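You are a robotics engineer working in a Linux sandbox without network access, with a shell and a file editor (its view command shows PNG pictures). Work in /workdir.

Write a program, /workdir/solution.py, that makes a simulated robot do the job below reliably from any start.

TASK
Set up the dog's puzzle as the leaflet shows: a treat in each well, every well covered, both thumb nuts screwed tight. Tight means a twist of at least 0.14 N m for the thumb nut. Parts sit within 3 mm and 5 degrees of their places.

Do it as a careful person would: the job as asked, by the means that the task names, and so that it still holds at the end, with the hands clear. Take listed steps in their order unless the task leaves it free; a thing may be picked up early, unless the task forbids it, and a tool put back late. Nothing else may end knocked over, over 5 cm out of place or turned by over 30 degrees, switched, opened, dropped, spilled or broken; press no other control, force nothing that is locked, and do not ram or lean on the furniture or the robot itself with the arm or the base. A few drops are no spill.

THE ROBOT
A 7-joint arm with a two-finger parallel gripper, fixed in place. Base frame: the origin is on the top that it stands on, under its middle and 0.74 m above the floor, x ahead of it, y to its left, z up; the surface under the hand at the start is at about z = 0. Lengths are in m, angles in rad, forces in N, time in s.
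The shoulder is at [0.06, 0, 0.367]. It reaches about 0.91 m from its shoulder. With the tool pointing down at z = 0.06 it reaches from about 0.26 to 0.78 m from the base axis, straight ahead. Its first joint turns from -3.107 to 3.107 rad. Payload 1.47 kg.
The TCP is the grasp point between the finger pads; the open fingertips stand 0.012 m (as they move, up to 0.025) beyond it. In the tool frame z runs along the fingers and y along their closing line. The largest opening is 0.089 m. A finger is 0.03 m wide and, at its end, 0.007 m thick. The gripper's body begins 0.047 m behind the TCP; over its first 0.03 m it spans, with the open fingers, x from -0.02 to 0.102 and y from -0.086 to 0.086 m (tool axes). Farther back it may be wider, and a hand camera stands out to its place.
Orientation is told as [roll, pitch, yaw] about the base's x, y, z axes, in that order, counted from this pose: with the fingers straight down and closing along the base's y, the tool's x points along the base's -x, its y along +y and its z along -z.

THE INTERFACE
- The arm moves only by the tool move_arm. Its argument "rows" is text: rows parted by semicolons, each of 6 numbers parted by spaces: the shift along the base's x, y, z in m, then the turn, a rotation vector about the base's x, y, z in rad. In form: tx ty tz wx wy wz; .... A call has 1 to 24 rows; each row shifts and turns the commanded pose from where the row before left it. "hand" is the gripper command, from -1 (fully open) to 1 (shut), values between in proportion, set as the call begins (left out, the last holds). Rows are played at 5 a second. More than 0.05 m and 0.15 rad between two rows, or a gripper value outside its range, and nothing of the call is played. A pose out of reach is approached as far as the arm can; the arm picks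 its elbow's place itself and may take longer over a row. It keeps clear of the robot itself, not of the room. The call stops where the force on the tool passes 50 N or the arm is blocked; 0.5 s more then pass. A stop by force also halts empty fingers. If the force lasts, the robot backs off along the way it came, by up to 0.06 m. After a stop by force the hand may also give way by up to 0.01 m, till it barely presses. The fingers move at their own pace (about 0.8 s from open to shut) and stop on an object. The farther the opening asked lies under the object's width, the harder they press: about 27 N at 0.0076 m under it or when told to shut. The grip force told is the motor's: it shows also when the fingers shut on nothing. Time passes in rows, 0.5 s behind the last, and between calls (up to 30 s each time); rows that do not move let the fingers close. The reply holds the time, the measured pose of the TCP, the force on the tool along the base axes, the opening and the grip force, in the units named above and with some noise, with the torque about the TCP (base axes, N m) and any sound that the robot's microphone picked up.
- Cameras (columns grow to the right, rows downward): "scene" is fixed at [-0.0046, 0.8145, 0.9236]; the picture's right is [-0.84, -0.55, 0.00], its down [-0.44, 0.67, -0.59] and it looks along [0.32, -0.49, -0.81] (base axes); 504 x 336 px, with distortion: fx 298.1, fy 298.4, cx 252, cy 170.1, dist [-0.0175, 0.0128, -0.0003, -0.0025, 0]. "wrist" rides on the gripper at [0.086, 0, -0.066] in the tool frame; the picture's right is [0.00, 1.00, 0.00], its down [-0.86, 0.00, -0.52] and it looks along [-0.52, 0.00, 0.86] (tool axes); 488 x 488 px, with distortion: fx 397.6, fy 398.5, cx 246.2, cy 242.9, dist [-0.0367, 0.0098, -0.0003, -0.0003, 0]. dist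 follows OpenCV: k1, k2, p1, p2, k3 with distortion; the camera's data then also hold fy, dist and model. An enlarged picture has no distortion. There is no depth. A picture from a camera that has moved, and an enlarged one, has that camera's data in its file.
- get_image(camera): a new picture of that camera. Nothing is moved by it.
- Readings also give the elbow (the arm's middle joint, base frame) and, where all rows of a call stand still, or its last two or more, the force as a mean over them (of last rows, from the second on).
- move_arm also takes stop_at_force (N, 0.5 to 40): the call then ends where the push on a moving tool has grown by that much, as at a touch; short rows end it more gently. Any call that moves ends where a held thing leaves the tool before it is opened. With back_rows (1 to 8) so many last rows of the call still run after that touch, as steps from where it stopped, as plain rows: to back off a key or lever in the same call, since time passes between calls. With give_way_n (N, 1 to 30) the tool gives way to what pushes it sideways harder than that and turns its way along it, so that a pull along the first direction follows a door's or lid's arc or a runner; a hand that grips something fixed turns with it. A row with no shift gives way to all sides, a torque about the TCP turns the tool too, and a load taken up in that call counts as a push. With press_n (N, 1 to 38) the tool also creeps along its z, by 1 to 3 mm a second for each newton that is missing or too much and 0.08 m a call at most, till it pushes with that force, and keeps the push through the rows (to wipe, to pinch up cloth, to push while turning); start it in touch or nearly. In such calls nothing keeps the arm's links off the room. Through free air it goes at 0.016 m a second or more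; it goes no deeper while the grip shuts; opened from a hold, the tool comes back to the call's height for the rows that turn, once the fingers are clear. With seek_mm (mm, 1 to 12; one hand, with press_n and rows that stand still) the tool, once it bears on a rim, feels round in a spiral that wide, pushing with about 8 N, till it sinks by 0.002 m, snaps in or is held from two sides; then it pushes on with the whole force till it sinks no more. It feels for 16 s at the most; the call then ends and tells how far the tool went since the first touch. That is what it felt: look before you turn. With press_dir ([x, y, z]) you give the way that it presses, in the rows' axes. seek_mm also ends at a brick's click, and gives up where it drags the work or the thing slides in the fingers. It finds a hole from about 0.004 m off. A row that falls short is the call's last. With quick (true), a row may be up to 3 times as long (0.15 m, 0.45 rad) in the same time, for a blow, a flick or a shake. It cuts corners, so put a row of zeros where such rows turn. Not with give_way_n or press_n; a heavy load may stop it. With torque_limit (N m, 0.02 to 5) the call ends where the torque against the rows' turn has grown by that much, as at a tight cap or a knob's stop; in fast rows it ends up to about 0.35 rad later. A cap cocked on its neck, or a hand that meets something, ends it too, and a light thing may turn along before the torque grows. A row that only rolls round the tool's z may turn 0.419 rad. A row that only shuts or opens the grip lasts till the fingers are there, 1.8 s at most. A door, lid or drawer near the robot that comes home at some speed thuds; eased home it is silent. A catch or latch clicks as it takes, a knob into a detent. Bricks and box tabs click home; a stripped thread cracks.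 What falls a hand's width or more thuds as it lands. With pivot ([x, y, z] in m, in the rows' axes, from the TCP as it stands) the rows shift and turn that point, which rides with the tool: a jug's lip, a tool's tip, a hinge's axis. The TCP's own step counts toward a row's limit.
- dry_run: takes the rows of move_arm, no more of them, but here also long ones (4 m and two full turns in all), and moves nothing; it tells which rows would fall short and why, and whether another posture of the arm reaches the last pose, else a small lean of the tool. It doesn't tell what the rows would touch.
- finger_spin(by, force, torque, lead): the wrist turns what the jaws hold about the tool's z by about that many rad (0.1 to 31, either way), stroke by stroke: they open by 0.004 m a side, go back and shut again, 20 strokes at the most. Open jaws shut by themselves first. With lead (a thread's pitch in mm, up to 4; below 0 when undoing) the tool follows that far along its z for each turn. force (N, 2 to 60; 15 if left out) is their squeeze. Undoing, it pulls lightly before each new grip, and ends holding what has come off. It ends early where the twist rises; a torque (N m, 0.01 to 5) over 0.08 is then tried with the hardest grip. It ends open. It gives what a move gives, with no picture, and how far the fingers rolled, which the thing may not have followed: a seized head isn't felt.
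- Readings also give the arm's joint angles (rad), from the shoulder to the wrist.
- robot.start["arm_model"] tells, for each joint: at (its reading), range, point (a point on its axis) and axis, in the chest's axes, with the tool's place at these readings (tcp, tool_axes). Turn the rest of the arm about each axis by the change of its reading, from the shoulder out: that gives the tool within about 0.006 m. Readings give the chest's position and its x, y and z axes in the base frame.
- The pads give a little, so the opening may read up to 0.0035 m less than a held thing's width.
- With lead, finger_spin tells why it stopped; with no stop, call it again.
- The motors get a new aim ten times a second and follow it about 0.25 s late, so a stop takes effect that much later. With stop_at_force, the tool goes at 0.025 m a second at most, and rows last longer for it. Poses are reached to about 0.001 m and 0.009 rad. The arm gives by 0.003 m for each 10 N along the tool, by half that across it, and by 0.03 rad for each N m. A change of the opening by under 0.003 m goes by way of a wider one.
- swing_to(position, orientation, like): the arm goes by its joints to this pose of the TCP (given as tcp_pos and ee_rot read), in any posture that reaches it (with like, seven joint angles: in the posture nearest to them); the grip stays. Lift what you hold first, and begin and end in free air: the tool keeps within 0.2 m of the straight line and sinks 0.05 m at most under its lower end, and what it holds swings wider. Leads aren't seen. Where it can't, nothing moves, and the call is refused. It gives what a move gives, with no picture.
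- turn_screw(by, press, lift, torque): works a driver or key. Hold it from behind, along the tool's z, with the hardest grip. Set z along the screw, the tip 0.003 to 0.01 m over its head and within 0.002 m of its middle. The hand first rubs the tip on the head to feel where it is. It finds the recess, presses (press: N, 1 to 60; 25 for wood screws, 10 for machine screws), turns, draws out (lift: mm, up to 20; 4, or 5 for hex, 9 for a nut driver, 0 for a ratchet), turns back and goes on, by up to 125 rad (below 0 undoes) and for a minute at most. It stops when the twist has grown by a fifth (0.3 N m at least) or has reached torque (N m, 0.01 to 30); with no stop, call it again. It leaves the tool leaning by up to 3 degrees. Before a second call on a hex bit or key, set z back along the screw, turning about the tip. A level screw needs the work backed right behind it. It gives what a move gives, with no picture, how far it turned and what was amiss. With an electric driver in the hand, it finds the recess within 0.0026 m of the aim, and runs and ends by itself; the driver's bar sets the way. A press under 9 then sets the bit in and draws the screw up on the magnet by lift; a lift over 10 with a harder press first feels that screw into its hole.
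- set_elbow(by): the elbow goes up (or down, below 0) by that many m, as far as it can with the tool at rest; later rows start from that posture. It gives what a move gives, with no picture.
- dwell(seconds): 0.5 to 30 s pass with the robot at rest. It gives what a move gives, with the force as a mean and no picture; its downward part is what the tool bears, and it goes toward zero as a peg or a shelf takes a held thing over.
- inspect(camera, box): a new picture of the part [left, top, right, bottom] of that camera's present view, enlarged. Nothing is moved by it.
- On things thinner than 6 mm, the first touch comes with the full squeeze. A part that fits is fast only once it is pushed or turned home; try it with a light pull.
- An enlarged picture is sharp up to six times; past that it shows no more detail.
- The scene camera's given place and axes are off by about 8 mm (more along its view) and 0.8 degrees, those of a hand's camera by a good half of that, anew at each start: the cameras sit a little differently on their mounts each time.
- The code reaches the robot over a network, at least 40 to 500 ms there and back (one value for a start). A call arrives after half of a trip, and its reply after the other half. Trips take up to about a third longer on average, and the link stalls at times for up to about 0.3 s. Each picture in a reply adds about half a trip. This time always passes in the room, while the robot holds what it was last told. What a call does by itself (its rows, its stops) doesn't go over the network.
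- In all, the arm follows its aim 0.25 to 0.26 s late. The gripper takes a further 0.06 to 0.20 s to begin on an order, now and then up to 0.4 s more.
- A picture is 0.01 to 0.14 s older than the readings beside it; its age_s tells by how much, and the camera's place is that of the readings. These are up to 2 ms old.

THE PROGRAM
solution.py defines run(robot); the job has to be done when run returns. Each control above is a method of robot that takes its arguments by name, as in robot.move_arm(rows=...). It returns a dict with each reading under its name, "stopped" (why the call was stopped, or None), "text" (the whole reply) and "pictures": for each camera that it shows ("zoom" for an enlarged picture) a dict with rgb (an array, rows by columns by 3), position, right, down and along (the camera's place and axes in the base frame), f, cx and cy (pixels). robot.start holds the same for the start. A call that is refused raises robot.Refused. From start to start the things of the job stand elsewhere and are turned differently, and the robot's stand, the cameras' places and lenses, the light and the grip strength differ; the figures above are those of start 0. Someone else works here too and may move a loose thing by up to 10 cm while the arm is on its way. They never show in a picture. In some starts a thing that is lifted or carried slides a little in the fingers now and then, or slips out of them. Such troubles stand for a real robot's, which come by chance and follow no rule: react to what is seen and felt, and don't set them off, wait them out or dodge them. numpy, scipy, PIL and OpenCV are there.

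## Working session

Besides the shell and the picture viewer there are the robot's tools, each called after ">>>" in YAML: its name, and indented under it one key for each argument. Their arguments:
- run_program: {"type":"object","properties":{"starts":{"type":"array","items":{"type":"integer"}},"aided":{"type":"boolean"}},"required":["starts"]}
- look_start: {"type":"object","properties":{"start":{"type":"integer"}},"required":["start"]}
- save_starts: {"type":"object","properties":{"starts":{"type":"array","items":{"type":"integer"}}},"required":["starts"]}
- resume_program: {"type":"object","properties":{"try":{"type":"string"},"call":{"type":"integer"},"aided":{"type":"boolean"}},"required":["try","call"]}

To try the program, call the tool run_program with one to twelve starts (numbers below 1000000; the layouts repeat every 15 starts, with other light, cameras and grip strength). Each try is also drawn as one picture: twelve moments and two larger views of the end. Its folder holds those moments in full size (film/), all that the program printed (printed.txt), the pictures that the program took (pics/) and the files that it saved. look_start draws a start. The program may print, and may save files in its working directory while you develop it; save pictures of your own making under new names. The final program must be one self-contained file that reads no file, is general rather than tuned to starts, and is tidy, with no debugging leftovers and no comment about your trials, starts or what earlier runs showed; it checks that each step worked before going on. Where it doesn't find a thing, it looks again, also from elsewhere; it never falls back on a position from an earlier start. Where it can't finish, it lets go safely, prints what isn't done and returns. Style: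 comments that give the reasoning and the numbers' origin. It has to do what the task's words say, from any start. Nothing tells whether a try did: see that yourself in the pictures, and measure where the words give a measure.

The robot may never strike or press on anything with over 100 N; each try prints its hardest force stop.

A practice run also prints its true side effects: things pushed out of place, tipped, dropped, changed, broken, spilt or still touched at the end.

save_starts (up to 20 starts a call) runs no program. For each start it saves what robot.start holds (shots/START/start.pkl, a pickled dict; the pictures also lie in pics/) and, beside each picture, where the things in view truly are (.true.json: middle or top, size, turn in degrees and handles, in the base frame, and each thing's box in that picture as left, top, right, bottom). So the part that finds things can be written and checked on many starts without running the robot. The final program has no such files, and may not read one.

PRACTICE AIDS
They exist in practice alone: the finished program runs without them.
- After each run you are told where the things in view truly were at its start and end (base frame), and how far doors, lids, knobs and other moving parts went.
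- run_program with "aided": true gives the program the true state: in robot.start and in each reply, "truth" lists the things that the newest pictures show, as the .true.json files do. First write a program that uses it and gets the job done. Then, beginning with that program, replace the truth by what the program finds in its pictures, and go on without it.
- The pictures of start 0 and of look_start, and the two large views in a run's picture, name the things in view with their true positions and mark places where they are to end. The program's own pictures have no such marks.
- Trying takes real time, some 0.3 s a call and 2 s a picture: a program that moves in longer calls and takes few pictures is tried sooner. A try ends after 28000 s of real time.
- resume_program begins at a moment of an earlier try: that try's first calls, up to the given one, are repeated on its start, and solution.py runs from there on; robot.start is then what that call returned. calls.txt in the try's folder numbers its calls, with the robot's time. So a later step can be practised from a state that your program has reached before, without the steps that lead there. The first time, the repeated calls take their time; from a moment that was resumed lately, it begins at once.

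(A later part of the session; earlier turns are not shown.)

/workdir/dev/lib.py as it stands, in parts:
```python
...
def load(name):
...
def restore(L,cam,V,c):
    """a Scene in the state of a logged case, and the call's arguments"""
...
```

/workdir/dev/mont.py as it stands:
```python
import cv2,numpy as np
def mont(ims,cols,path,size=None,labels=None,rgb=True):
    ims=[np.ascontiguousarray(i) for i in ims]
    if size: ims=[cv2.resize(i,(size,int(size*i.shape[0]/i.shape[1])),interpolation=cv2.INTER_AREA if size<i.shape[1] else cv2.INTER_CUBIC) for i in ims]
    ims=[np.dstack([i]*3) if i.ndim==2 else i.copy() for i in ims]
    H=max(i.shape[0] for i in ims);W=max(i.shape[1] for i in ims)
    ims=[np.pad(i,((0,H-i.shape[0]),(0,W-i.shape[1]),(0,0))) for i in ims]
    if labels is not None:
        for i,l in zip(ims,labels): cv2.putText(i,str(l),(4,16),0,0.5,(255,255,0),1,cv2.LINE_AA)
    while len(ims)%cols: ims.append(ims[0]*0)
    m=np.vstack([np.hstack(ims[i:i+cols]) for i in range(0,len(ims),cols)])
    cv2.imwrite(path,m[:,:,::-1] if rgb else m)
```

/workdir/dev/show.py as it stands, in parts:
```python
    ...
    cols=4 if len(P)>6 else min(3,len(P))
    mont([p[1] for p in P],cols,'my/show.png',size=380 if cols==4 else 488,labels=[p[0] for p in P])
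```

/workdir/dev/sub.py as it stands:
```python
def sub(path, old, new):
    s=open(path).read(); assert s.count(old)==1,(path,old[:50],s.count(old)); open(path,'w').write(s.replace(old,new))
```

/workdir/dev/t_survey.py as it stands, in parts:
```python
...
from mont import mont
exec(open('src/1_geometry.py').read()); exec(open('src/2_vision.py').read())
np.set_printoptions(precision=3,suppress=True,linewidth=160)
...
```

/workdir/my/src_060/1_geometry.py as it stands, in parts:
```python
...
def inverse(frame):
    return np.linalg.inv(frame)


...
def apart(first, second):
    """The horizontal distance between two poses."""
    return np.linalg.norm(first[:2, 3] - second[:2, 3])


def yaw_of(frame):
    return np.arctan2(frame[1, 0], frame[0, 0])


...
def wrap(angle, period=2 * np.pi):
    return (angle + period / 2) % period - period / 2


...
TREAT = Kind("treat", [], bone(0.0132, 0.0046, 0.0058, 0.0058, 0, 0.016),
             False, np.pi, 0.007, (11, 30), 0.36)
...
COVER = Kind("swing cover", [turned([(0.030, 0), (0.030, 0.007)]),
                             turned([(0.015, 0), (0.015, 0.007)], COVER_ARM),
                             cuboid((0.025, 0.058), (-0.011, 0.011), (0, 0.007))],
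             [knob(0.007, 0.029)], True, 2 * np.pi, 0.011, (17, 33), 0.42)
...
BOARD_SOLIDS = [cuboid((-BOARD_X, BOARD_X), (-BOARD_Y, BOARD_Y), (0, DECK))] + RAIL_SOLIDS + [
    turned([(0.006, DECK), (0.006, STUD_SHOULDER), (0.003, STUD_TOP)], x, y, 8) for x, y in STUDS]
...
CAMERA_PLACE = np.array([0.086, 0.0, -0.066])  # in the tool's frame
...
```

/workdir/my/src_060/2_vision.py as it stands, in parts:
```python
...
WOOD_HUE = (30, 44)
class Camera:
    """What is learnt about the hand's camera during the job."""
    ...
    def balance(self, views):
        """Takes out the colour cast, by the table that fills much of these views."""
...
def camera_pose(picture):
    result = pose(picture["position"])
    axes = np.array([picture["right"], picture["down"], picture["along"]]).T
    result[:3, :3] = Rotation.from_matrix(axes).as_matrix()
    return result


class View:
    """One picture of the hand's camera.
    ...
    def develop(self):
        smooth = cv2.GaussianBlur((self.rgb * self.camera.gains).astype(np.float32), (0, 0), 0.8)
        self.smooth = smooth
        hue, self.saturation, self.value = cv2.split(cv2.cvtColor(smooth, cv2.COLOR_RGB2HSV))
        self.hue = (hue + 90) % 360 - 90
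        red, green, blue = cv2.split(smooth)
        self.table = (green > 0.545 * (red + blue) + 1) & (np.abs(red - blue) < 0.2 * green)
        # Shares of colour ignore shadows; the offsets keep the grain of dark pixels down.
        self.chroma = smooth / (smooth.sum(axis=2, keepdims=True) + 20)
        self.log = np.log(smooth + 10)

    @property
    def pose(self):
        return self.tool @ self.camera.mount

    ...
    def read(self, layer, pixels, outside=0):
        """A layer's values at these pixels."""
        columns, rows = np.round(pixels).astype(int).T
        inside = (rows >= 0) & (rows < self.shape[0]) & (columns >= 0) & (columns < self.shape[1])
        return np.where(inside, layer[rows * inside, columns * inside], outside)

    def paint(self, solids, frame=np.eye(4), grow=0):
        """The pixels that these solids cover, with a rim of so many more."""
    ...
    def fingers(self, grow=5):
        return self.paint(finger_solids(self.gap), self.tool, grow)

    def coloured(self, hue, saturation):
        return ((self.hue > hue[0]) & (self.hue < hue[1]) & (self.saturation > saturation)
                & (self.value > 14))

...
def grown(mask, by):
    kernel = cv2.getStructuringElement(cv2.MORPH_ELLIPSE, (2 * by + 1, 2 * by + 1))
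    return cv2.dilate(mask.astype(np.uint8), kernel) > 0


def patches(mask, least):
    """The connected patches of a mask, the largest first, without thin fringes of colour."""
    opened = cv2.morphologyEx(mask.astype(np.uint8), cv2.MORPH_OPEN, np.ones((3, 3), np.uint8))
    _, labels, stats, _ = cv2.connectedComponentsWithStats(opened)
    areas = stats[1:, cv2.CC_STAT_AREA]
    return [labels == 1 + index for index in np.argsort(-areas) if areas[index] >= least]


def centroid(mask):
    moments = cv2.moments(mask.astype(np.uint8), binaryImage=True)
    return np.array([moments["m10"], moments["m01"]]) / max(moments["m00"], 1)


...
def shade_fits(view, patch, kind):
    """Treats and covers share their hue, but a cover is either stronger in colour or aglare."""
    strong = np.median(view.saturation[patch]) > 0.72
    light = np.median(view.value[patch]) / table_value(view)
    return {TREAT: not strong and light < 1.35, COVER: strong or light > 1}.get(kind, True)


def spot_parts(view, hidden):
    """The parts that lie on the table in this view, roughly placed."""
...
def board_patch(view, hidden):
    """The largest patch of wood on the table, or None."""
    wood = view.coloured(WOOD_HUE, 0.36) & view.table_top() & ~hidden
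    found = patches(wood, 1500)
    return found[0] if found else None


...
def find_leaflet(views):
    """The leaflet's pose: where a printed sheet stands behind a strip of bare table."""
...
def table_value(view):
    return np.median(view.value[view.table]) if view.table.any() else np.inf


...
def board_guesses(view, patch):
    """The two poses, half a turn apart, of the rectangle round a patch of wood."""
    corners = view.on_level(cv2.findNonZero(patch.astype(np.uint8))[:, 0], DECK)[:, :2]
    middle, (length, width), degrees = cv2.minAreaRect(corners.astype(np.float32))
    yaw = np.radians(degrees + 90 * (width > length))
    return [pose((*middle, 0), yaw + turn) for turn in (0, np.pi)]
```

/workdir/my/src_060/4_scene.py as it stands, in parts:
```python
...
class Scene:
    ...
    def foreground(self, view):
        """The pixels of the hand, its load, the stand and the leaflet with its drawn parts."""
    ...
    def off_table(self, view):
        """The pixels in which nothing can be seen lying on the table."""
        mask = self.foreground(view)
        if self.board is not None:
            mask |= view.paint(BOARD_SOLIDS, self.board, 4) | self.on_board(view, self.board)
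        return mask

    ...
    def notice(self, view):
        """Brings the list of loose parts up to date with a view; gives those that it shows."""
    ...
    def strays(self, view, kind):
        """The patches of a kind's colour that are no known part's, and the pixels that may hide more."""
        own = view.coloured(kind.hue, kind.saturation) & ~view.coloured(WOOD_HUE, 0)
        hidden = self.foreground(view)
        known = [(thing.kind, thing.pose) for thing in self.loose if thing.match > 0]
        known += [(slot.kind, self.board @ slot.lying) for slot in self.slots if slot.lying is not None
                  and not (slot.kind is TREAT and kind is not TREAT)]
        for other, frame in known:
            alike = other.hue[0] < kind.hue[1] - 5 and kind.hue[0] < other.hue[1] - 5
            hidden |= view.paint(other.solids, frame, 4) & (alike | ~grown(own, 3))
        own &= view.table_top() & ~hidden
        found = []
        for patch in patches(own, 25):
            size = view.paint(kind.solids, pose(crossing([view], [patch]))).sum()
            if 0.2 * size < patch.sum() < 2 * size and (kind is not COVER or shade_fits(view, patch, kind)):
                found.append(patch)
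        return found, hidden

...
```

View /workdir/my/sheet.png

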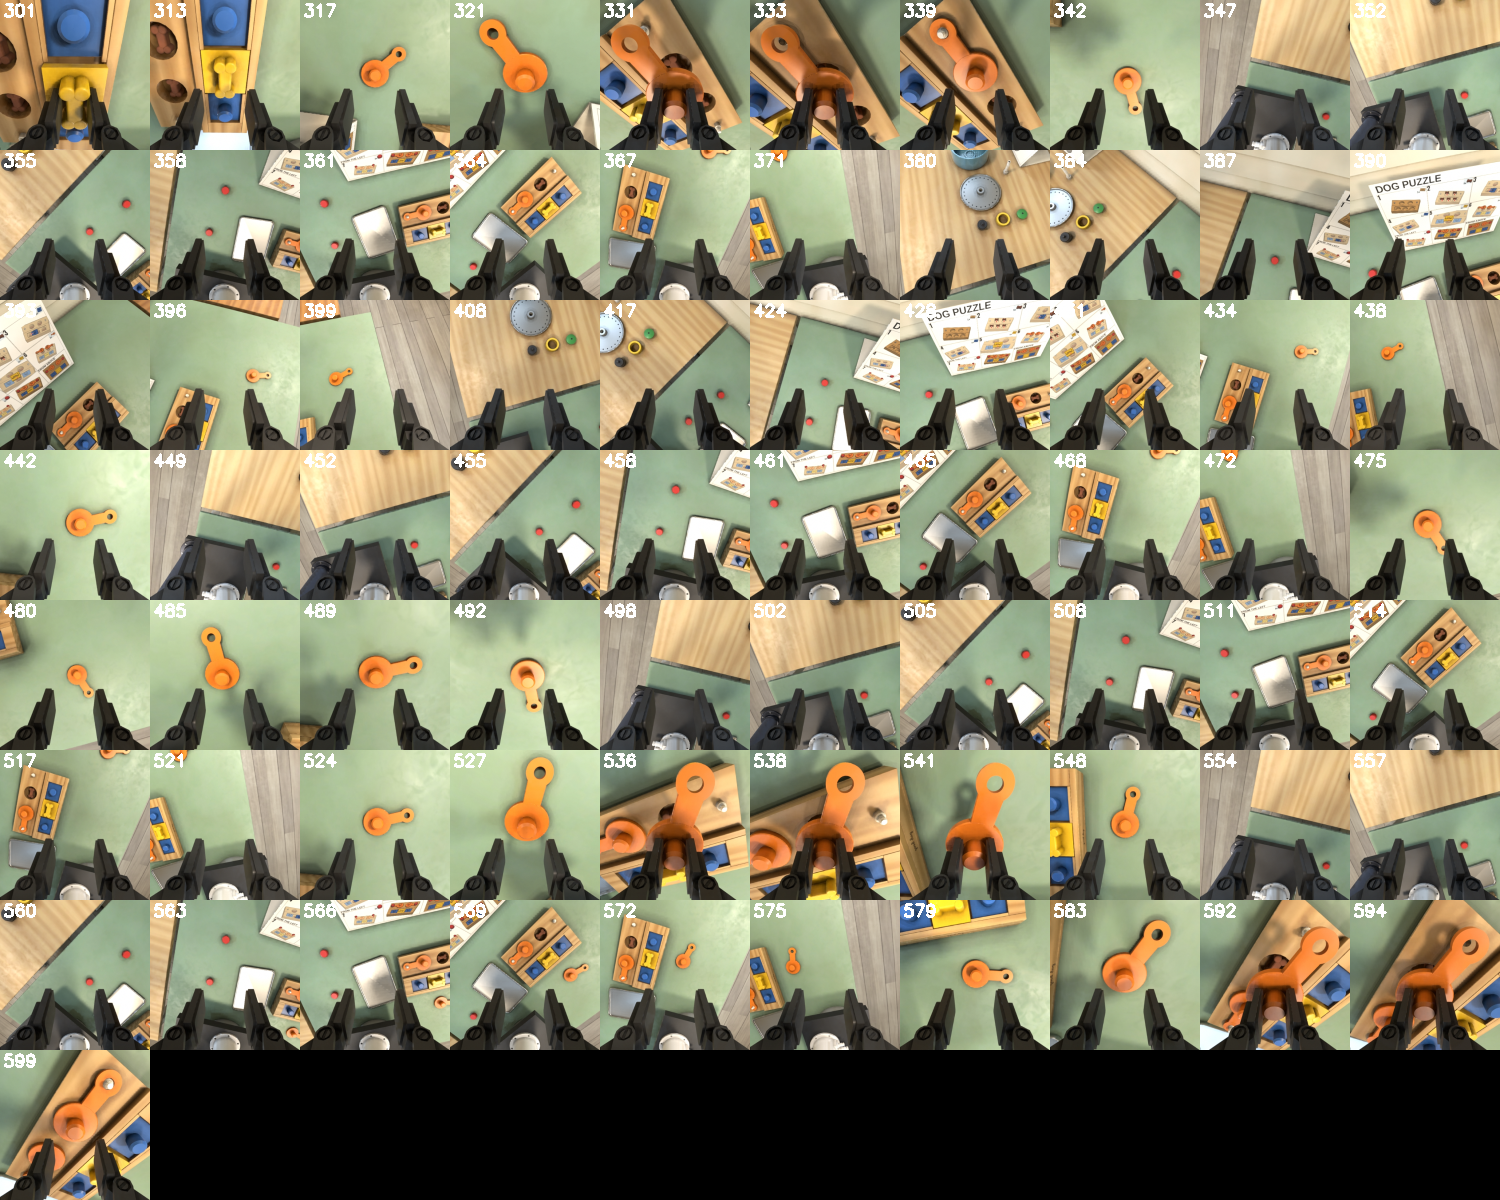

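View /workdir/my/wells.png

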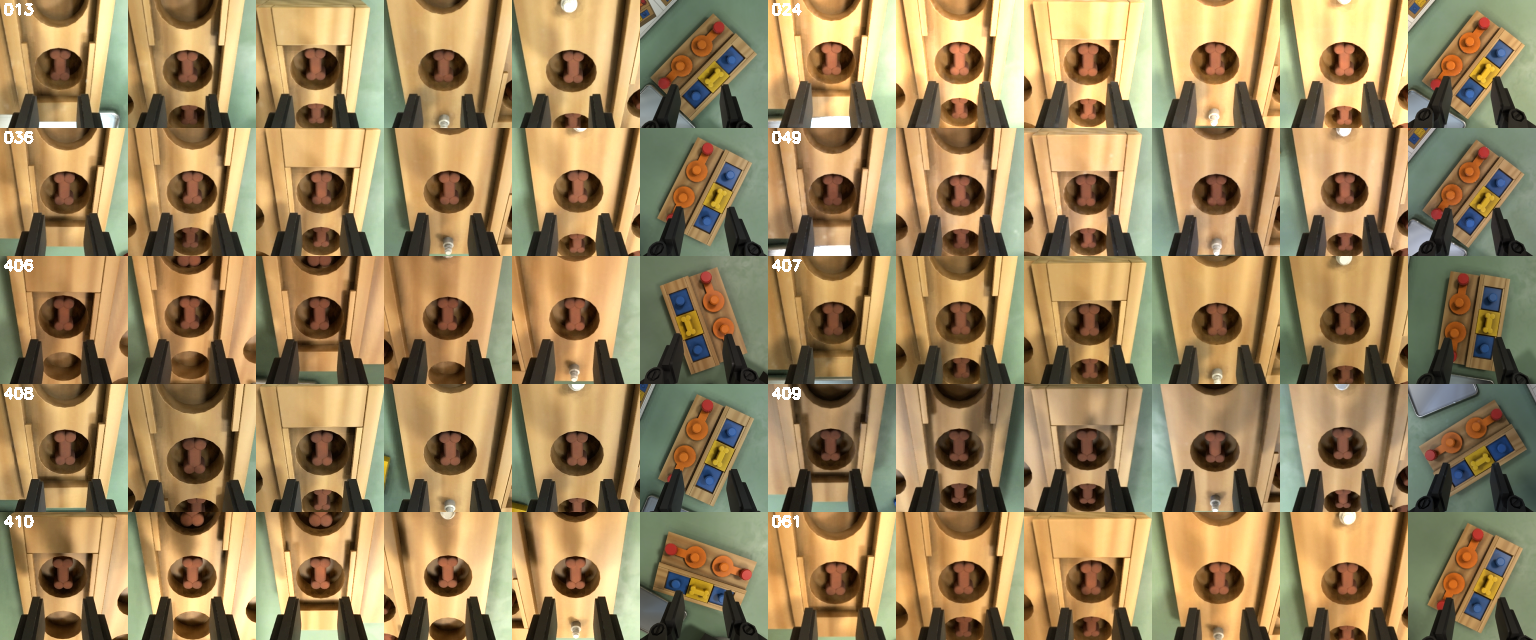

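```bash
cd /workdir && cat dev/lib.py dev/hues.py dev/hooks.py; cat runs/061_start2024/pics/442_wrist.json; sed -n 1,3p runs/061_start2024/calls.txt; ls runs/061_start2024/pics | head -30 | tr '\n' ' '; ls -d runs/*/log.pkl | wc -l
```

```text
import sys,pickle,glob
sys.path.insert(0,'dev')
from mont import mont
def note(*a): pass
for f in sorted(glob.glob('src/*.py')): exec(open(f).read())
np.set_printoptions(precision=1,suppress=True,linewidth=200)
class Lazy(dict):
    def __getitem__(s,n):
        e,last,cam=dict.__getitem__(s,n)
        v=View(list(e['reply']['pictures'].values())[0],cam,reading_pose(last),e['gap']); v.truth=e['reply'].get('truth'); v.n=n
        return v
def load(name):
    L=pickle.load(open(sorted(glob.glob(f'runs/{name}*'),key=len)[0]+'/log.pkl','rb'))
    cam=Camera(L['start']); V=Lazy()
    last=L['start']
    for e in L['log']:
        if 'tcp_pos' in e['reply']: last=e['reply']
        if e['call'] in('get_image','inspect'): V[e['n']]=(e,last,cam)
    cam.balance([V[n] for n in list(V)[:5]])
    for n in L['notes']:
        if n[1]=='calibration': cam.mount=cam.mount@twist(n[2]['values'][:6])
    return L,cam,V
def overlay(view,items,scale=3,box=None):
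    im=cv2.resize(np.clip(view.rgb*view.camera.gains*1.3,0,255).astype(np.uint8),None,fx=scale,fy=scale,interpolation=cv2.INTER_CUBIC)
    for px,col in items:
        for p in px: cv2.circle(im,tuple(np.round((p+0.5)*scale-0.5).astype(int)),1,col,-1)
    if box: im=im[box[1]*scale:box[3]*scale,box[0]*scale:box[2]*scale]
    return im
def part_px(view,kind,frame):
    T=inverse(view.pose)@frame; p,_=outline(view,kind.solids,T); return view.pixels(moved(T,p))
def finger_px(view):
    T=inverse(view.pose)@view.tool; p,_=outline(view,finger_solids(view.gap),T); return view.pixels(moved(T,p))
KN={k.name:k for k in KINDS}
def restore(L,cam,V,c):
    """a Scene in the state of a logged case, and the call's arguments"""
    sc=Scene.__new__(Scene); sc.camera=cam; cam.mount=c['mount']; cam.gains=c['gains']
    sc.slots=leaflet_steps(); sc.leaflet=c['leaflet']; sc.leaflet_margin=0.006; sc.board=c['board']; sc.taken=c['taken']
    for s,(l,t,d) in zip(sc.slots,c['slots']): s.lying,s.tight,s.done=(None if l is None else l.copy()),t,d
    def un(a):
        if a[0]=='view': return V[a[1]]
        if a[0]=='slot': return [s for s in sc.slots if s.name==a[1]][0]
        if a[0]=='thing': return Thing(KN[a[1]],a[2].copy(),a[3])
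        if a[0]=='kind': return KN[a[1]]
        if a[0]=='list': return [un(x) for x in a[1]]
        return a[1]
    sc.held=un(c['held']); sc.loose=un(c['loose'])
    return sc,un(c['args'])
def case(name,n,what):
    L,cam,V=load(name)
    return restore(L,cam,V,[c for c in L['cases'] if c['n']==n and c['name']==what][0])
exec(open('dev/lib.py').read())
import os
rows=[]
for r in sorted(glob.glob('runs/024_*')):
    L,cam,V=load(os.path.basename(r))
    acc={}
    cs=[c for c in L['cases'] if c['name']=='measure_fitted' and c['result']]
    seen=set()
    for c in cs:
        sc,(slot,view)=restore(L,cam,V,c)
        if (slot.name) in seen: continue
        seen.add(slot.name)
        fg=sc.foreground(view)
        er=lambda m: ~grown(~m,3)
        own=er(view.paint(slot.kind.solids,sc.board@slot.lying))&~fg
        if slot.kind is TREAT: own&=view.paint([disc(WELL_RADIUS-0.002,DECK,*slot.pose[:2,3])],sc.board)
        wood=er(view.paint(BOARD_SOLIDS,sc.board))&~fg
        for s in sc.slots:
            if s.lying is not None: wood&=~view.paint(s.kind.solids,sc.board@s.lying,8)
        acc.setdefault(slot.kind.name,[]).append(np.c_[view.hue[own],view.saturation[own]])
        acc.setdefault('wood',[]).append(np.c_[view.hue[wood],view.saturation[wood]][::20])
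    out=os.path.basename(r)[4:]
    for k in ('wood','treat','swing cover','bone block'):
        if k in acc:
            a=np.vstack(acc[k]); h=np.percentile(a[:,0],[1,10,50,90,99]); s=np.percentile(a[:,1],[10,50,90])
            out+=f' | {k[:5]} h '+' '.join(f'{x:.0f}' for x in h)+' s '+' '.join(f'{100*x:.0f}' for x in s)
    print(out)

# ---- dev hooks
import pickle as _pk, time as _tm, traceback as _tb
_LOG=[]
_real_run=run
class _Spy:
    def __init__(s,rb): s._rb=rb; s.start=rb.start; s.Refused=rb.Refused; s.last=rb.start
    def __getattr__(s,n):
        f=getattr(s._rb,n)
        def g(**k):
            r=f(**k)
            import sys
            st=[]; fr=sys._getframe(1)
            while fr and len(st)<5: st.append(fr.f_code.co_name); fr=fr.f_back
            if 'tcp_pos' in r: s.last=r
            _LOG.append(dict(n=len(_LOG)+1,call=n,args=k,stack=st,reply=r,gap=s.last['finger_gap']))
            return r
        return g
def run(robot):
    np.set_printoptions(precision=1,suppress=True,linewidth=160)
    try: _real_run(_Spy(robot))
    except Exception: print(_tb.format_exc()[-420:])
    finally: _pk.dump(dict(start=robot.start,log=_LOG,notes=_NOTES,cases=_CASES),open('log.pkl','wb'))
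_NOTES=[]
def _plain(a):
    if isinstance(a,(list,tuple)): return [_plain(x) for x in a]
    if isinstance(a,Fit): return dict(share=round(float(a.share),2),misfit=round(float(a.misfit),2),values=a.values.copy())
    if isinstance(a,np.ndarray): return a.copy()
    if isinstance(a,(Thing,Slot,Kind,Exception)): return str(getattr(a,'name',None) or getattr(getattr(a,'kind',None),'name',None) or a)
    return a
def note(*a):
    _NOTES.append([len(_LOG)]+_plain(a))
    if a[0] in ('setback','not caught'): print(len(_LOG),'' if a[0]=='setback' else a[0],end='')
_t0=_tm.time()
_CASES=[]
_pic=Scene.picture
def _picture(self):
    v=_pic(self); v.n=len(_LOG); return v
Scene.picture=_picture
def _pack(a):
    if isinstance(a,View): return ('view',a.n)
    if isinstance(a,Slot): return ('slot',a.name)
    if isinstance(a,Thing): return ('thing',a.kind.name,a.pose.copy(),a.match)
    if isinstance(a,Kind): return ('kind',a.name)
    if isinstance(a,list): return ('list',[_pack(x) for x in a])
    return ('raw',a)
def _snap(name):
    f=getattr(Scene,name)
    def g(self,*a,**k):
        c=lambda x: None if x is None else x.copy()
        st=dict(n=len(_LOG),name=name,leaflet=c(self.leaflet),board=c(self.board),mount=self.camera.mount.copy(),gains=self.camera.gains.copy(),
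                slots=[(c(s.lying),s.tight,s.done) for s in self.slots],held=_pack(self.held),taken=c(self.taken),loose=_pack(self.loose),args=_pack(list(a)),kw=k)
        _CASES.append(st)
        r=f(self,*a,**k); st['result']=r if isinstance(r,(bool,np.bool_)) else None
        return r
    setattr(Scene,name,g)
for _n in ('measure','measure_held','measure_fitted','track_board','notice','examine_fallen'): _snap(_n)
{"position": [0.1197, -0.6247, 0.2652], "right": [-0.9955, -0.0948, 0.0026], "down": [-0.0925, 0.977, 0.1919], "along": [-0.0208, 0.1907, -0.9814], "f": 397.6, "cx": 246.2, "cy": 242.9, "fy": 398.5, "dist": [-0.0367, 0.0098, -0.0003, -0.0003, 0], "model": "radial", "age_s": 0.035}1 5.4 s move_arm
2 9.2 s move_arm
3 10.8 s move_arm
000_scene.json 000_scene.png 000_wrist.json 000_wrist.png 009_wrist.json 009_wrist.png 013_wrist.json 013_wrist.png 017_wrist.json 017_wrist.png 021_wrist.json 021_wrist.png 024_wrist.json 024_wrist.png 028_wrist.json 028_wrist.png 032_wrist.json 032_wrist.png 035_wrist.json 035_wrist.png 039_wrist.json 039_wrist.png 042_wrist.json 042_wrist.png 046_wrist.json 046_wrist.png 049_wrist.json 049_wrist.png 054_wrist.json 054_wrist.png 92
```

```bash
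cd /workdir && cat > dev/raw.py <<'E'
exec(open('dev/lib.py').read())
import json
class RawCam(Camera):
    def __init__(s):
        s.mount=np.eye(4); s.mount[:3,:3]=Rotation.from_matrix(np.array([[0,1,0],[-0.8557,0,-0.5176],[-0.5176,0,0.8557]]).T).as_matrix(); s.mount[:3,3]=CAMERA_PLACE; s.gains=np.ones(3)
def rawload(d):
    fs=sorted(glob.glob(f'runs/{d}/pics/*_wrist.png')); cam=RawCam()
    F={int(f.split('/')[-1].split('_')[0]):f for f in fs}
    def view(n,gap=0.04):
        p=json.load(open(F[n][:-3]+'json')); p['rgb']=cv2.imread(F[n])[...,::-1].copy()
        return View(p,cam,camera_pose(p)@inverse(cam.mount),gap)
    cam.balance([view(n) for n in list(F)[1:6]])
    return cam,view,list(F)
E
cat > dev/t_clip.py <<'E'
exec(open('dev/raw.py').read())
cam,view,N=rawload('061_start2024'); print(np.round(cam.gains,3).tolist())
ims=[]
for n in (317,342,442,475,485,489,492,524,527,538,548,579):
    v=view(n); m=~grown(~((v.saturation>0.45)&(v.hue>10)&(v.hue<60)),2); m=patches(m,50)
    m=min(m,key=lambda p:np.linalg.norm(centroid(p)-(244,244)))
    print(n,'hue',np.percentile(v.hue[m],[5,25,50,75,95]),'sat',np.percentile(100*v.saturation[m],[5,50,95]),'rgb',np.median(v.rgb[m],axis=0),'R pct',np.percentile(v.rgb[m][:,0],[25,75,99]),'table',np.median(v.rgb[v.table],axis=0))
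    im=v.rgb.copy(); im[v.coloured(COVER.hue,COVER.saturation)]//=np.array([1,3,1],np.uint8); ims.append(im[60:400,80:420])
mont(ims,6,'my/show.png',size=250)
E
python3 dev/t_clip.py
```

```text
[0.929, 1.0, 1.0]
317 hue [25.  26.2 28.6 31.6 32.8] sat [69.4 75.2 80.7] rgb [254. 142.  58.] R pct [248. 255. 255.] table [165. 186. 146.]
342 hue [25.  28.4 32.5 36.7 42.1] sat [48.1 62.  81.6] rgb [255. 167.  90.] R pct [253. 255. 255.] table [180. 199. 157.]
442 hue [24.8 31.5 34.8 39.2 44.8] sat [57.4 68.2 76.6] rgb [255. 169.  75.] R pct [254. 255. 255.] table [192. 212. 167.]
475 hue [24.7 28.3 31.4 35.1 39.3] sat [53.2 67.5 79.3] rgb [255. 160.  77.] R pct [254. 255. 255.] table [178. 196. 155.]
485 hue [26.5 29.9 33.2 36.4 38.9] sat [69.8 77.9 84.4] rgb [255. 154.  52.] R pct [254. 255. 255.] table [176. 196. 152.]
489 hue [24.9 26.9 29.8 33.2 36.6] sat [62.7 71.8 82.4] rgb [255. 152.  67.] R pct [249. 255. 255.] table [172. 192. 150.]
492 hue [24.9 26.9 36.3 41.7 45.9] sat [47.  57.9 91.2] rgb [254. 182.  99.] R pct [234. 255. 255.] table [194. 212. 169.]
524 hue [25.  28.4 31.2 34.5 38.2] sat [61.5 71.3 78.8] rgb [255. 155.  68.] R pct [254. 255. 255.] table [178. 197. 155.]
527 hue [26.1 27.1 31.4 38.7 40.9] sat [66.1 78.4 86. ] rgb [255. 146.  51.] R pct [252. 255. 255.] table [177. 199. 155.]
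538 hue [23.1 26.  30.3 34.6 43. ] sat [48.6 69.9 94.4] rgb [162. 102.  54.] R pct [111. 244. 255.] table [115. 134. 112.]
548 hue [25.5 27.6 30.5 33.2 35.8] sat [67.5 73.3 80.6] rgb [255. 151.  63.] R pct [253. 255. 255.] table [179. 195. 151.]
579 hue [25.4 26.9 29.3 32.5 36.7] sat [53.2 72.5 81.3] rgb [255. 148.  64.] R pct [252. 255. 255.] table [161. 176. 138.]
```

View /workdir/my/show.png

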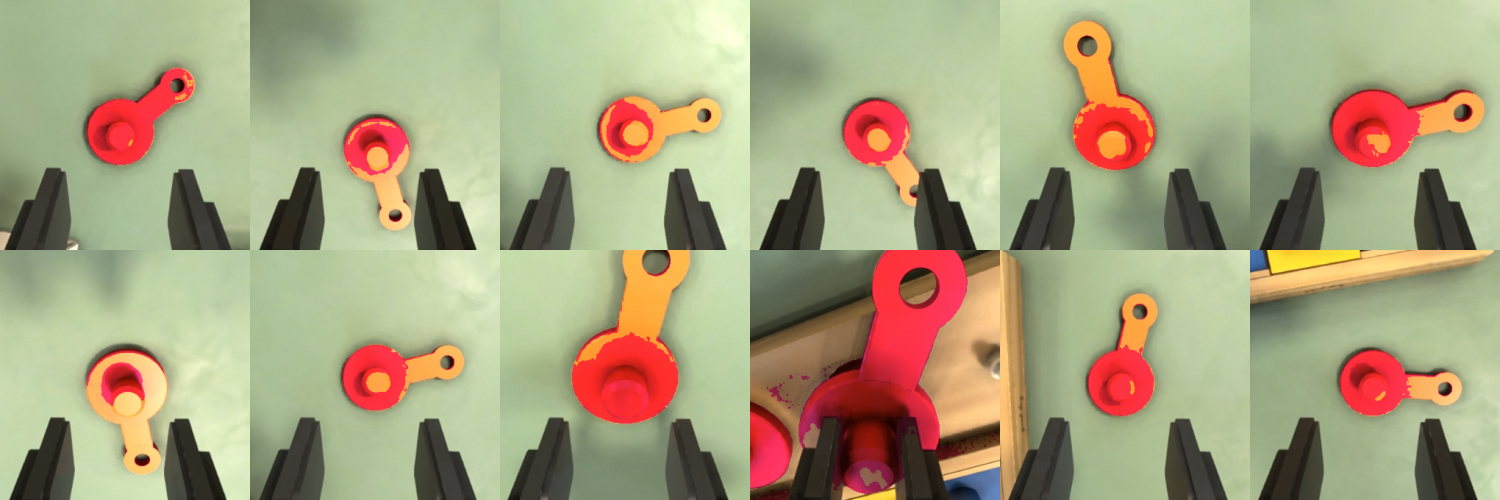

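```bash
cd /workdir && cat > dev/t_bright.py <<'E'
exec(open('dev/raw.py').read())
import os
out=[]
for d in sorted(glob.glob('runs/0[2-9]*_start*')):
    fs=sorted(glob.glob(d+'/pics/*_wrist.png'))
    if len(fs)<30: continue
    g=[];c=[]
    for f in fs[::3]:
        b,gg,r=cv2.split(cv2.imread(f)[::3,::3].astype(float)); t=(gg>0.545*(r+b))&(gg>r)&(gg>30)
        if t.mean()>0.3: g.append(np.median(gg[t]))
        c.append((r>250).mean())
    b,gg,r=cv2.split(cv2.imread(fs[0])[::3,::3].astype(float)); t=(gg>0.545*(r+b))&(gg>r)&(gg>30)
    if g: out.append((int(np.median(g)),int(max(g)),int(np.median(gg[t])) if t.any() else 0,round(100*np.mean(c),1),d[5:]))
out.sort(); print(len(out)); 
for o in out[:6]+out[-12:]: print(o)
print(np.percentile([o[0] for o in out],[5,25,50,75,95]))
E
python3 dev/t_bright.py; ls shots | wc -l
```

```text
72
(99, 119, 87, np.float64(0.0), '060_start405')
(102, 121, 100, np.float64(0.0), '060_start400')
(102, 122, 102, np.float64(0.0), '059_start374')
(103, 126, 101, np.float64(0.3), '057_start360')
(103, 130, 107, np.float64(0.0), '059_start370')
(104, 143, 130, np.float64(0.0), '061_start409')
(142, 179, 139, np.float64(0.6), '059_start378')
(143, 172, 123, np.float64(0.4), '059_start395')
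(143, 175, 122, np.float64(0.4), '060_start404')
(147, 195, 159, np.float64(1.0), '053_start349')
(148, 174, 174, np.float64(1.1), '052_start346')
(148, 180, 136, np.float64(0.1), '057_start361')
(150, 184, 151, np.float64(0.9), '052_start344')
(151, 174, 170, np.float64(0.4), '060_start396')
(151, 176, 147, np.float64(0.2), '060_start402')
(157, 179, 159, np.float64(0.5), '052_start349')
(161, 192, 145, np.float64(0.7), '058_start363')
(180, 202, 166, np.float64(5.4), '061_start2024')
[103.  110.  125.  136.2 151. ]
35
```

>>> save_starts:
  starts: [6000,6001,6002,6003,6004,6005,6006,6007,6008,6009,6010,6011,6012,6013,6014,6015,6016,6017,6018,6019]

```text
shots/6000: start.pkl, pics/000_scene.true.json, pics/000_wrist.true.json
shots/6001: start.pkl, pics/000_scene.true.json, pics/000_wrist.true.json
shots/6002: start.pkl, pics/000_scene.true.json, pics/000_wrist.true.json
shots/6003: start.pkl, pics/000_scene.true.json, pics/000_wrist.true.json
shots/6004: start.pkl, pics/000_scene.true.json, pics/000_wrist.true.json
shots/6005: start.pkl, pics/000_scene.true.json, pics/000_wrist.true.json
shots/6006: start.pkl, pics/000_scene.true.json, pics/000_wrist.true.json
shots/6007: start.pkl, pics/000_scene.true.json, pics/000_wrist.true.json
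shots/6008: start.pkl, pics/000_scene.true.json, pics/000_wrist.true.json
shots/6009: start.pkl, pics/000_scene.true.json, pics/000_wrist.true.json
shots/6010: start.pkl, pics/000_scene.true.json, pics/000_wrist.true.json
shots/6011: start.pkl, pics/000_scene.true.json, pics/000_wrist.true.json
shots/6012: start.pkl, pics/000_scene.true.json, pics/000_wrist.true.json
shots/6013: start.pkl, pics/000_scene.true.json, pics/000_wrist.true.json
shots/6014: start.pkl, pics/000_scene.true.json, pics/000_wrist.true.json
shots/6015: start.pkl, pics/000_scene.true.json, pics/000_wrist.true.json
shots/6016: start.pkl, pics/000_scene.true.json, pics/000_wrist.true.json
shots/6017: start.pkl, pics/000_scene.true.json, pics/000_wrist.true.json
shots/6018: start.pkl, pics/000_scene.true.json, pics/000_wrist.true.json
shots/6019: start.pkl, pics/000_scene.true.json, pics/000_wrist.true.json
```

```bash
cd /workdir && python3 - <<'E'
exec(open('dev/sub.py').read())
sub('src/2_vision.py','''        red, green, blue = cv2.split(smooth)
        self.table = (green > 0.545 * (red + blue) + 1)''','''        red, green, blue = cv2.split(smooth)
        # In strong light the red is cut off at 255, so that orange reads as yellow. A cover is 1.4 times
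        # as red as the table is green, and the table reads 235 at most: up to 0.3 of the red may be lost.
        self.clipped = cv2.GaussianBlur(self.rgb[..., 0], (0, 0), 0.8) > 245
        span = np.maximum(red - blue, 1)
        self.least_hue = self.hue * span / (span + 0.3 * red * self.clipped)
        self.table = (green > 0.545 * (red + blue) + 1)''')
sub('src/2_vision.py','''        return ((self.hue > hue[0]) & (self.hue < hue[1]) & (self.saturation > saturation)''','''        return ((self.hue > hue[0]) & (self.least_hue < hue[1]) & (self.saturation > saturation)''')
sub('src/4_scene.py','''        own = view.coloured(kind.hue, kind.saturation) & ~view.coloured(WOOD_HUE, 0)
''','''        # With its red cut off a cover has the hue of wood, so then only the board counts as that.
        wood = view.coloured(WOOD_HUE, 0) & (~view.clipped | view.paint(BOARD_SOLIDS, self.board, 4))
        own = view.coloured(kind.hue, kind.saturation) & ~wood
''')
E
cat > dev/t_over.py <<'E'
"""t_over.py SRC LEVEL RUN... : replay logged cases with the pictures brightened to that table level"""
import sys,glob
SRC,LEVEL=sys.argv[1],float(sys.argv[2])
exec(open('dev/lib.py').read().replace("'src/*.py'","SRC+'/*.py'"))
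import collections
cv2.setNumThreads(1)
for name in sys.argv[3:]:
    L,cam,V=load(name)
    pics=[list(e['reply']['pictures'].values())[0] for e in L['log'] if e['call']=='get_image']
    g=[]
    for p in pics[::3]:
        r,gg,b=cv2.split(p['rgb'][::3,::3].astype(float)); t=(gg>0.545*(r+b))&(gg>r)&(gg>30)
        if t.mean()>0.3: g.append(np.median(gg[t]))
    k=LEVEL/np.median(g) if LEVEL else 1
    for p in pics: p['rgb']=np.clip(p['rgb']*k,0,255).astype(np.uint8)
    bad=[];cnt=collections.Counter()
    notes=collections.defaultdict(list)
    for n in L['notes']: notes[n[0],n[1]].append(n)
    for c in L['cases']:
        if c['name']=='examine_fallen': continue
        if c['name']=='notice':
            m=notes.get((c['n'],'measure'))
            if not m: continue
            sc,a=restore(L,cam,V,c); shown=sc.notice(*a); want=m[0]
            near=[t for t in shown if t.kind.name==want[2] and apart(t.pose,want[3])<0.006 and abs(wrap(yaw_of(t.pose)-yaw_of(want[3]),{'slider':np.pi/2}.get(want[2],t.kind.symmetry or 1e-3)))<0.35]
            cnt['notice']+=1
            if not near: bad.append(f"{c['n']}:spot {want[2][:5]}")
            ghosts=[t for t in shown if t.kind.name!=want[2] and apart(t.pose,want[3])<0.03]
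            if ghosts: bad.append(f"{c['n']}:ghost {ghosts[0].kind.name[:5]}")
            continue
        sc,a=restore(L,cam,V,c)
        try: r=getattr(sc,c['name'])(*a,**c['kw'])
        except ValueError: r=False
        cnt[c['name']]+=1
        what=(sc.held.kind.name if c['name']=='measure_held' else a[0].kind.name if c['name']!='track_board' else '')[:5]
        if bool(r)!=bool(c['result']): bad.append(f"{c['n']}:{c['name'][-6:]} {what} {r}")
        elif r and c['name']=='measure_held':
            d=np.abs(sc.held.pose-notes[c['n'],'held'][-1][3])[:2,3].max()
            if d>0.0008: bad.append(f"{c['n']}:held {what} off {1000*d:.1f}")
        elif r and c['name']=='measure':
            d=apart(a[0].pose,notes[c['n'],'measure'][-1][3])
            if d>0.0008: bad.append(f"{c['n']}:meas {what} off {1000*d:.1f}")
    vs=[V[n] for n in list(V)[:5]]; cam.mount=Camera(L['start']).mount; cam.balance(vs)
    lf,score=find_leaflet(vs); old=[n for n in L['notes'] if n[1]=='leaflet'][0]
    bn=[n for n in L['notes'] if n[1]=='board'][0]; v=V[bn[0]]; sc.leaflet=lf; sc.held=None; p=board_patch(v,sc.foreground(v))
    print(name,'k %.2f'%k,'leaflet %.0f mm %.1f/%.1f'%(1000*apart(lf,old[2]),score,old[3]),'board',p is not None and round(1000*apart(board_guesses(v,p)[0],bn[2])),sum(cnt.values()),'cases;',bad,flush=True)
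    del L,V,pics
E
export OMP_NUM_THREADS=1 OPENBLAS_NUM_THREADS=1; R="059_start369 059_start371 059_start378 059_start390 059_start395 058_start363"
time (python3 dev/t_over.py my/src_060 190 $R > my/o_old.txt 2>&1 & python3 dev/t_over.py src 190 $R > my/o_new.txt 2>&1; wait); cut -c1-600 my/o_old.txt; echo; cut -c1-600 my/o_new.txt
```

```text
059_start369 k 1.64 leaflet 0 mm 1.8/1.8 board 1 141 cases; ['251:spot bone ', '262:spot bone ', '283:spot swing']
059_start371 k 1.64 leaflet 0 mm 1.3/1.7 board 1 131 cases; ['101:held treat off 2.8', '328:spot swing']
059_start378 k 1.34 leaflet 6 mm 1.5/1.7 board 4 139 cases; ['304:spot swing', '325:spot swing']
059_start390 k 1.73 leaflet 0 mm 1.2/1.2 board 1 141 cases; ['301:spot swing', '347:spot swing']
059_start395 k 1.31 leaflet 6 mm 1.4/1.4 board 1 143 cases; ['341:spot swing', '365:spot swing', '383:spot swing']
058_start363 k 1.24 leaflet 3 mm 1.6/1.6 board 3 139 cases; ['318:spot swing']

059_start369 k 1.64 leaflet 0 mm 1.8/1.8 board 1 141 cases; []
059_start371 k 1.64 leaflet 0 mm 1.3/1.7 board 1 131 cases; ['101:held treat off 2.8']
059_start378 k 1.34 leaflet 6 mm 1.5/1.7 board 4 139 cases; ['325:spot swing']
059_start390 k 1.73 leaflet 0 mm 1.2/1.2 board 1 141 cases; ['327:spot swing']
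059_start395 k 1.31 leaflet 6 mm 1.4/1.4 board 1 143 cases; []
058_start363 k 1.24 leaflet 3 mm 1.6/1.6 board 0 139 cases; []
real	1m0.178s
user	1m56.371s
sys	0m1.689s
```

```bash
cd /workdir && cat > dev/x.py <<'E'
exec(open('dev/lib.py').read())
ims=[]
for name,n,k in (('059_start378',325,1.34),('059_start390',327,1.73)):
    L,cam,V=load(name); c=[c for c in L['cases'] if c['n']==n and c['name']=='notice'][0]
    sc,(v,)=restore(L,cam,V,c); v.rgb=np.clip(v.rgb*k,0,255).astype(np.uint8); v.develop()
    want=[m for m in L['notes'] if m[0]==n and m[1]=='measure'][0][3]
    m=~grown(~v.paint(COVER.solids,want),2)
    print(np.percentile(v.hue[m],[5,50,95]),np.percentile(v.least_hue[m],[5,50,95]),np.percentile(100*v.saturation[m],[5,25,50,95]),np.median(v.rgb[m],axis=0),table_value(v),np.median(v.value[m]),cam.gains*100)
    print([(t.kind.name,round(t.match,2),round(1000*apart(t.pose,want))) for t in spot_parts(v,sc.off_table(v))])
    im=v.rgb.copy(); im[v.coloured(COVER.hue,COVER.saturation)]//=np.array([1,3,1],np.uint8); ims+=[v.rgb,im]
mont(ims,4,'my/show.png',size=330)
E
python3 dev/x.py
```

```text
[26.7 43.8 50.6] [21.  29.2 32.6] [45.2 55.4 62.8 78.9] [255. 184.  77.] 224.8235 221.77272 [ 87.  100.  106.7]
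[]
[23.2 28.9 45.5] [16.2 21.5 26.6] [32.9 52.2 65.5 85.4] [255. 166.  88.] 175.14787 251.3424 [ 98.6 100.   97.1]
[('swing cover', np.float64(0.69), 5)]
```

View /workdir/my/show.png

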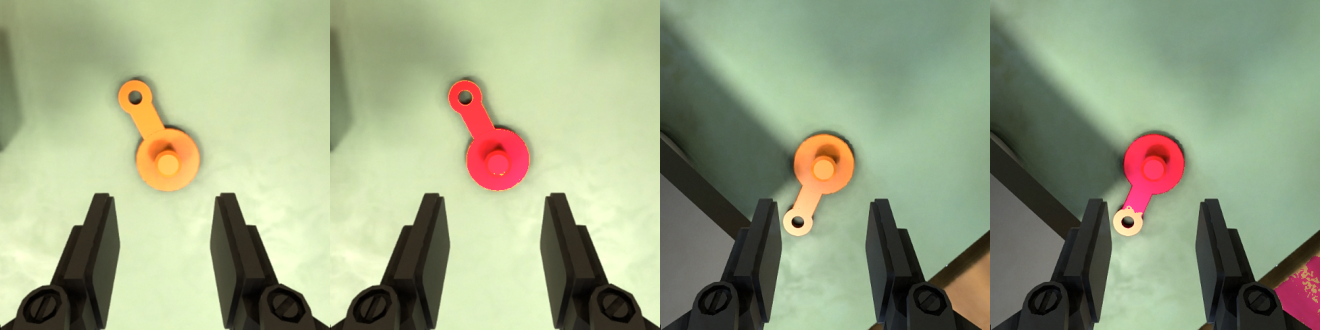

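```bash
cd /workdir && python3 - <<'E'
exec(open('dev/sub.py').read())
sub('src/2_vision.py','''    return {TREAT: not strong and light < 1.35, COVER: strong or light > 1}.get(kind, True)''',
'''    aglare = light > 1 or view.clipped[patch].mean() > 0.5
    return {TREAT: not strong and light < 1.35, COVER: strong or aglare}.get(kind, True)''')
E
cat > dev/x.py <<'E'
exec(open('dev/raw.py').read())
cam,view,N=rawload('061_start2024')
for n in (317,342,396,399,434,438,442,475,480,485,489,492,524,548,572,579):
    v=view(n); T=[t for t in spot_parts(v,np.zeros(v.shape,bool)) if np.linalg.norm(t.pose[:2,3]-(0.296,-0.307))>0.15]
    print(n,[(t.kind.name[:5],round(float(t.match),2),*np.round(1000*t.pose[:2,3]).astype(int).tolist(),round(np.degrees(yaw_of(t.pose)))) for t in T])
# how red a cover is against the table's green, where nothing is clipped
r=[]
for name in ('059_start374','059_start370','057_start360','059_start369','059_start371'):
    L,cam,V=load(name)
    for m in L['notes']:
        if m[1]=='measure' and m[2]=='swing cover':
            v=V[m[0]]; k=~grown(~v.paint(COVER.solids,m[3]),2)&~v.fingers(); ring=v.paint(COVER.solids,m[3],40)&v.table
            r.append(np.percentile(v.rgb[k][:,0],75)/np.percentile(v.rgb[ring][:,1],75))
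print(np.round(np.percentile(r,[0,25,50,75,100]),2).tolist())
E
python3 dev/x.py
export OMP_NUM_THREADS=1 OPENBLAS_NUM_THREADS=1; R="059_start369 059_start371 059_start378 059_start390 059_start395 058_start363 059_start373 059_start381 059_start392 058_start375 058_start377 057_start361"
(python3 dev/t_over.py src 0 $R > my/o_0.txt 2>&1 & python3 dev/t_over.py src 195 $R > my/o_new.txt 2>&1; wait);  (python3 dev/t_over.py src 80 $R > my/o_80.txt 2>&1 & python3 dev/t_over.py src 165 $R > my/o_165.txt 2>&1; wait); for f in 0 80 165 new; do echo == $f; cut -c10-300 my/o_$f.txt; done
```

```text
317 [('swing', 0.86, 486, -544, -130)]
342 [('swing', 0.79, 108, -575, -160)]
396 [('swing', 0.51, 103, -586, 90)]
399 [('swing', 0.76, 111, -576, -160)]
434 [('swing', 0.58, 116, -569, -160)]
438 [('swing', 0.85, 107, -576, -160)]
442 [('swing', 0.84, 108, -577, -160)]
475 [('swing', 0.93, 105, -577, -160)]
480 [('swing', 0.84, 107, -575, -160)]
485 [('swing', 0.83, 105, -578, -160)]
489 [('swing', 0.88, 107, -578, -160)]
492 [('swing', 0.6, 104, -572, -160)]
524 [('swing', 0.85, 108, -578, -160)]
548 [('swing', 0.82, 126, -331, -100)]
572 [('swing', 0.79, 126, -326, -100)]
579 [('swing', 0.83, 126, -329, -100)]
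[1.42, 1.47, 1.53, 1.57, 1.72]
== 0
369 k 1.00 leaflet 0 mm 1.8/1.8 board 1 141 cases; []
371 k 1.00 leaflet 0 mm 1.7/1.7 board 1 131 cases; []
378 k 1.00 leaflet 0 mm 1.7/1.7 board 1 139 cases; []
390 k 1.00 leaflet 0 mm 1.2/1.2 board 1 141 cases; []
395 k 1.00 leaflet 0 mm 1.4/1.4 board 1 143 cases; []
363 k 1.00 leaflet 0 mm 1.6/1.6 board 1 139 cases; []
373 k 1.00 leaflet 0 mm 1.6/1.6 board 1 132 cases; []
381 k 1.00 leaflet 0 mm 1.7/1.7 board 1 149 cases; []
392 k 1.00 leaflet 0 mm 1.9/1.9 board 1 134 cases; []
375 k 1.00 leaflet 0 mm 1.2/1.2 board 1 147 cases; []
377 k 1.00 leaflet 0 mm 1.6/1.6 board 1 140 cases; []
361 k 1.00 leaflet 0 mm 1.4/1.4 board 2 133 cases; []
== 80
369 k 0.69 leaflet 0 mm 1.8/1.8 board 1 141 cases; []
371 k 0.69 leaflet 0 mm 1.6/1.7 board 1 131 cases; []
378 k 0.56 leaflet 0 mm 1.7/1.7 board 1 139 cases; []
390 k 0.73 leaflet 0 mm 1.3/1.2 board 1 141 cases; []
395 k 0.55 leaflet 0 mm 1.4/1.4 board 2 143 cases; ['83:held treat off 2.2']
363 k 0.52 leaflet 0 mm 1.6/1.6 board 1 139 cases; []
373 k 0.73 leaflet 0 mm 1.7/1.6 board 1 132 cases; []
381 k 0.73 leaflet 0 mm 1.8/1.7 board 1 149 cases; []
392 k 0.72 leaflet 0 mm 1.9/1.9 board 1 134 cases; []
375 k 0.58 leaflet 0 mm 1.2/1.2 board 1 147 cases; []
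377 k 0.60 leaflet 6 mm 1.6/1.6 board 1 140 cases; []
361 k 0.53 leaflet 0 mm 1.5/1.4 board 2 133 cases; []
== 165
369 k 1.42 leaflet 2 mm 1.8/1.8 board 1 141 cases; []
371 k 1.42 leaflet 0 mm 1.6/1.7 board 1 131 cases; []
378 k 1.16 leaflet 4 mm 1.6/1.7 board 1 139 cases; []
390 k 1.50 leaflet 0 mm 1.2/1.2 board 1 141 cases; []
395 k 1.14 leaflet 0 mm 1.4/1.4 board 1 143 cases; []
363 k 1.07 leaflet 3 mm 1.6/1.6 board 0 139 cases; []
373 k 1.50 leaflet 0 mm 1.6/1.6 board 1 132 cases; []
381 k 1.50 leaflet 0 mm 1.4/1.7 board 1 149 cases; []
392 k 1.48 leaflet 0 mm 1.9/1.9 board 1 134 cases; []
375 k 1.19 leaflet 43 mm 1.1/1.2 board 1 147 cases; ['323:spot swing']
377 k 1.23 leaflet 0 mm 1.6/1.6 board 1 140 cases; []
361 k 1.09 leaflet 0 mm 1.4/1.4 board 2 133 cases; []
== new
369 k 1.68 leaflet 0 mm 1.8/1.8 board 1 141 cases; []
371 k 1.68 leaflet 2 mm 1.4/1.7 board 1 131 cases; ['101:held treat off 2.8']
378 k 1.37 leaflet 7 mm 1.5/1.7 board 4 139 cases; []
390 k 1.77 leaflet 0 mm 1.2/1.2 board 1 141 cases; ['327:spot swing']
395 k 1.34 leaflet 0 mm 1.4/1.4 board 1 143 cases; []
363 k 1.27 leaflet 3 mm 1.6/1.6 board 0 139 cases; []
373 k 1.77 leaflet 0 mm 1.5/1.6 board 1 132 cases; []
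381 k 1.77 leaflet 6 mm 1.4/1.7 board 0 149 cases; []
392 k 1.75 leaflet 0 mm 1.9/1.9 board 1 134 cases; []
375 k 1.40 leaflet 0 mm 1.2/1.2 board 1 147 cases; ['323:spot swing']
377 k 1.46 leaflet 3 mm 1.6/1.6 board 1 140 cases; []
361 k 1.29 leaflet 6 mm 1.6/1.4 board 2 133 cases; []
```

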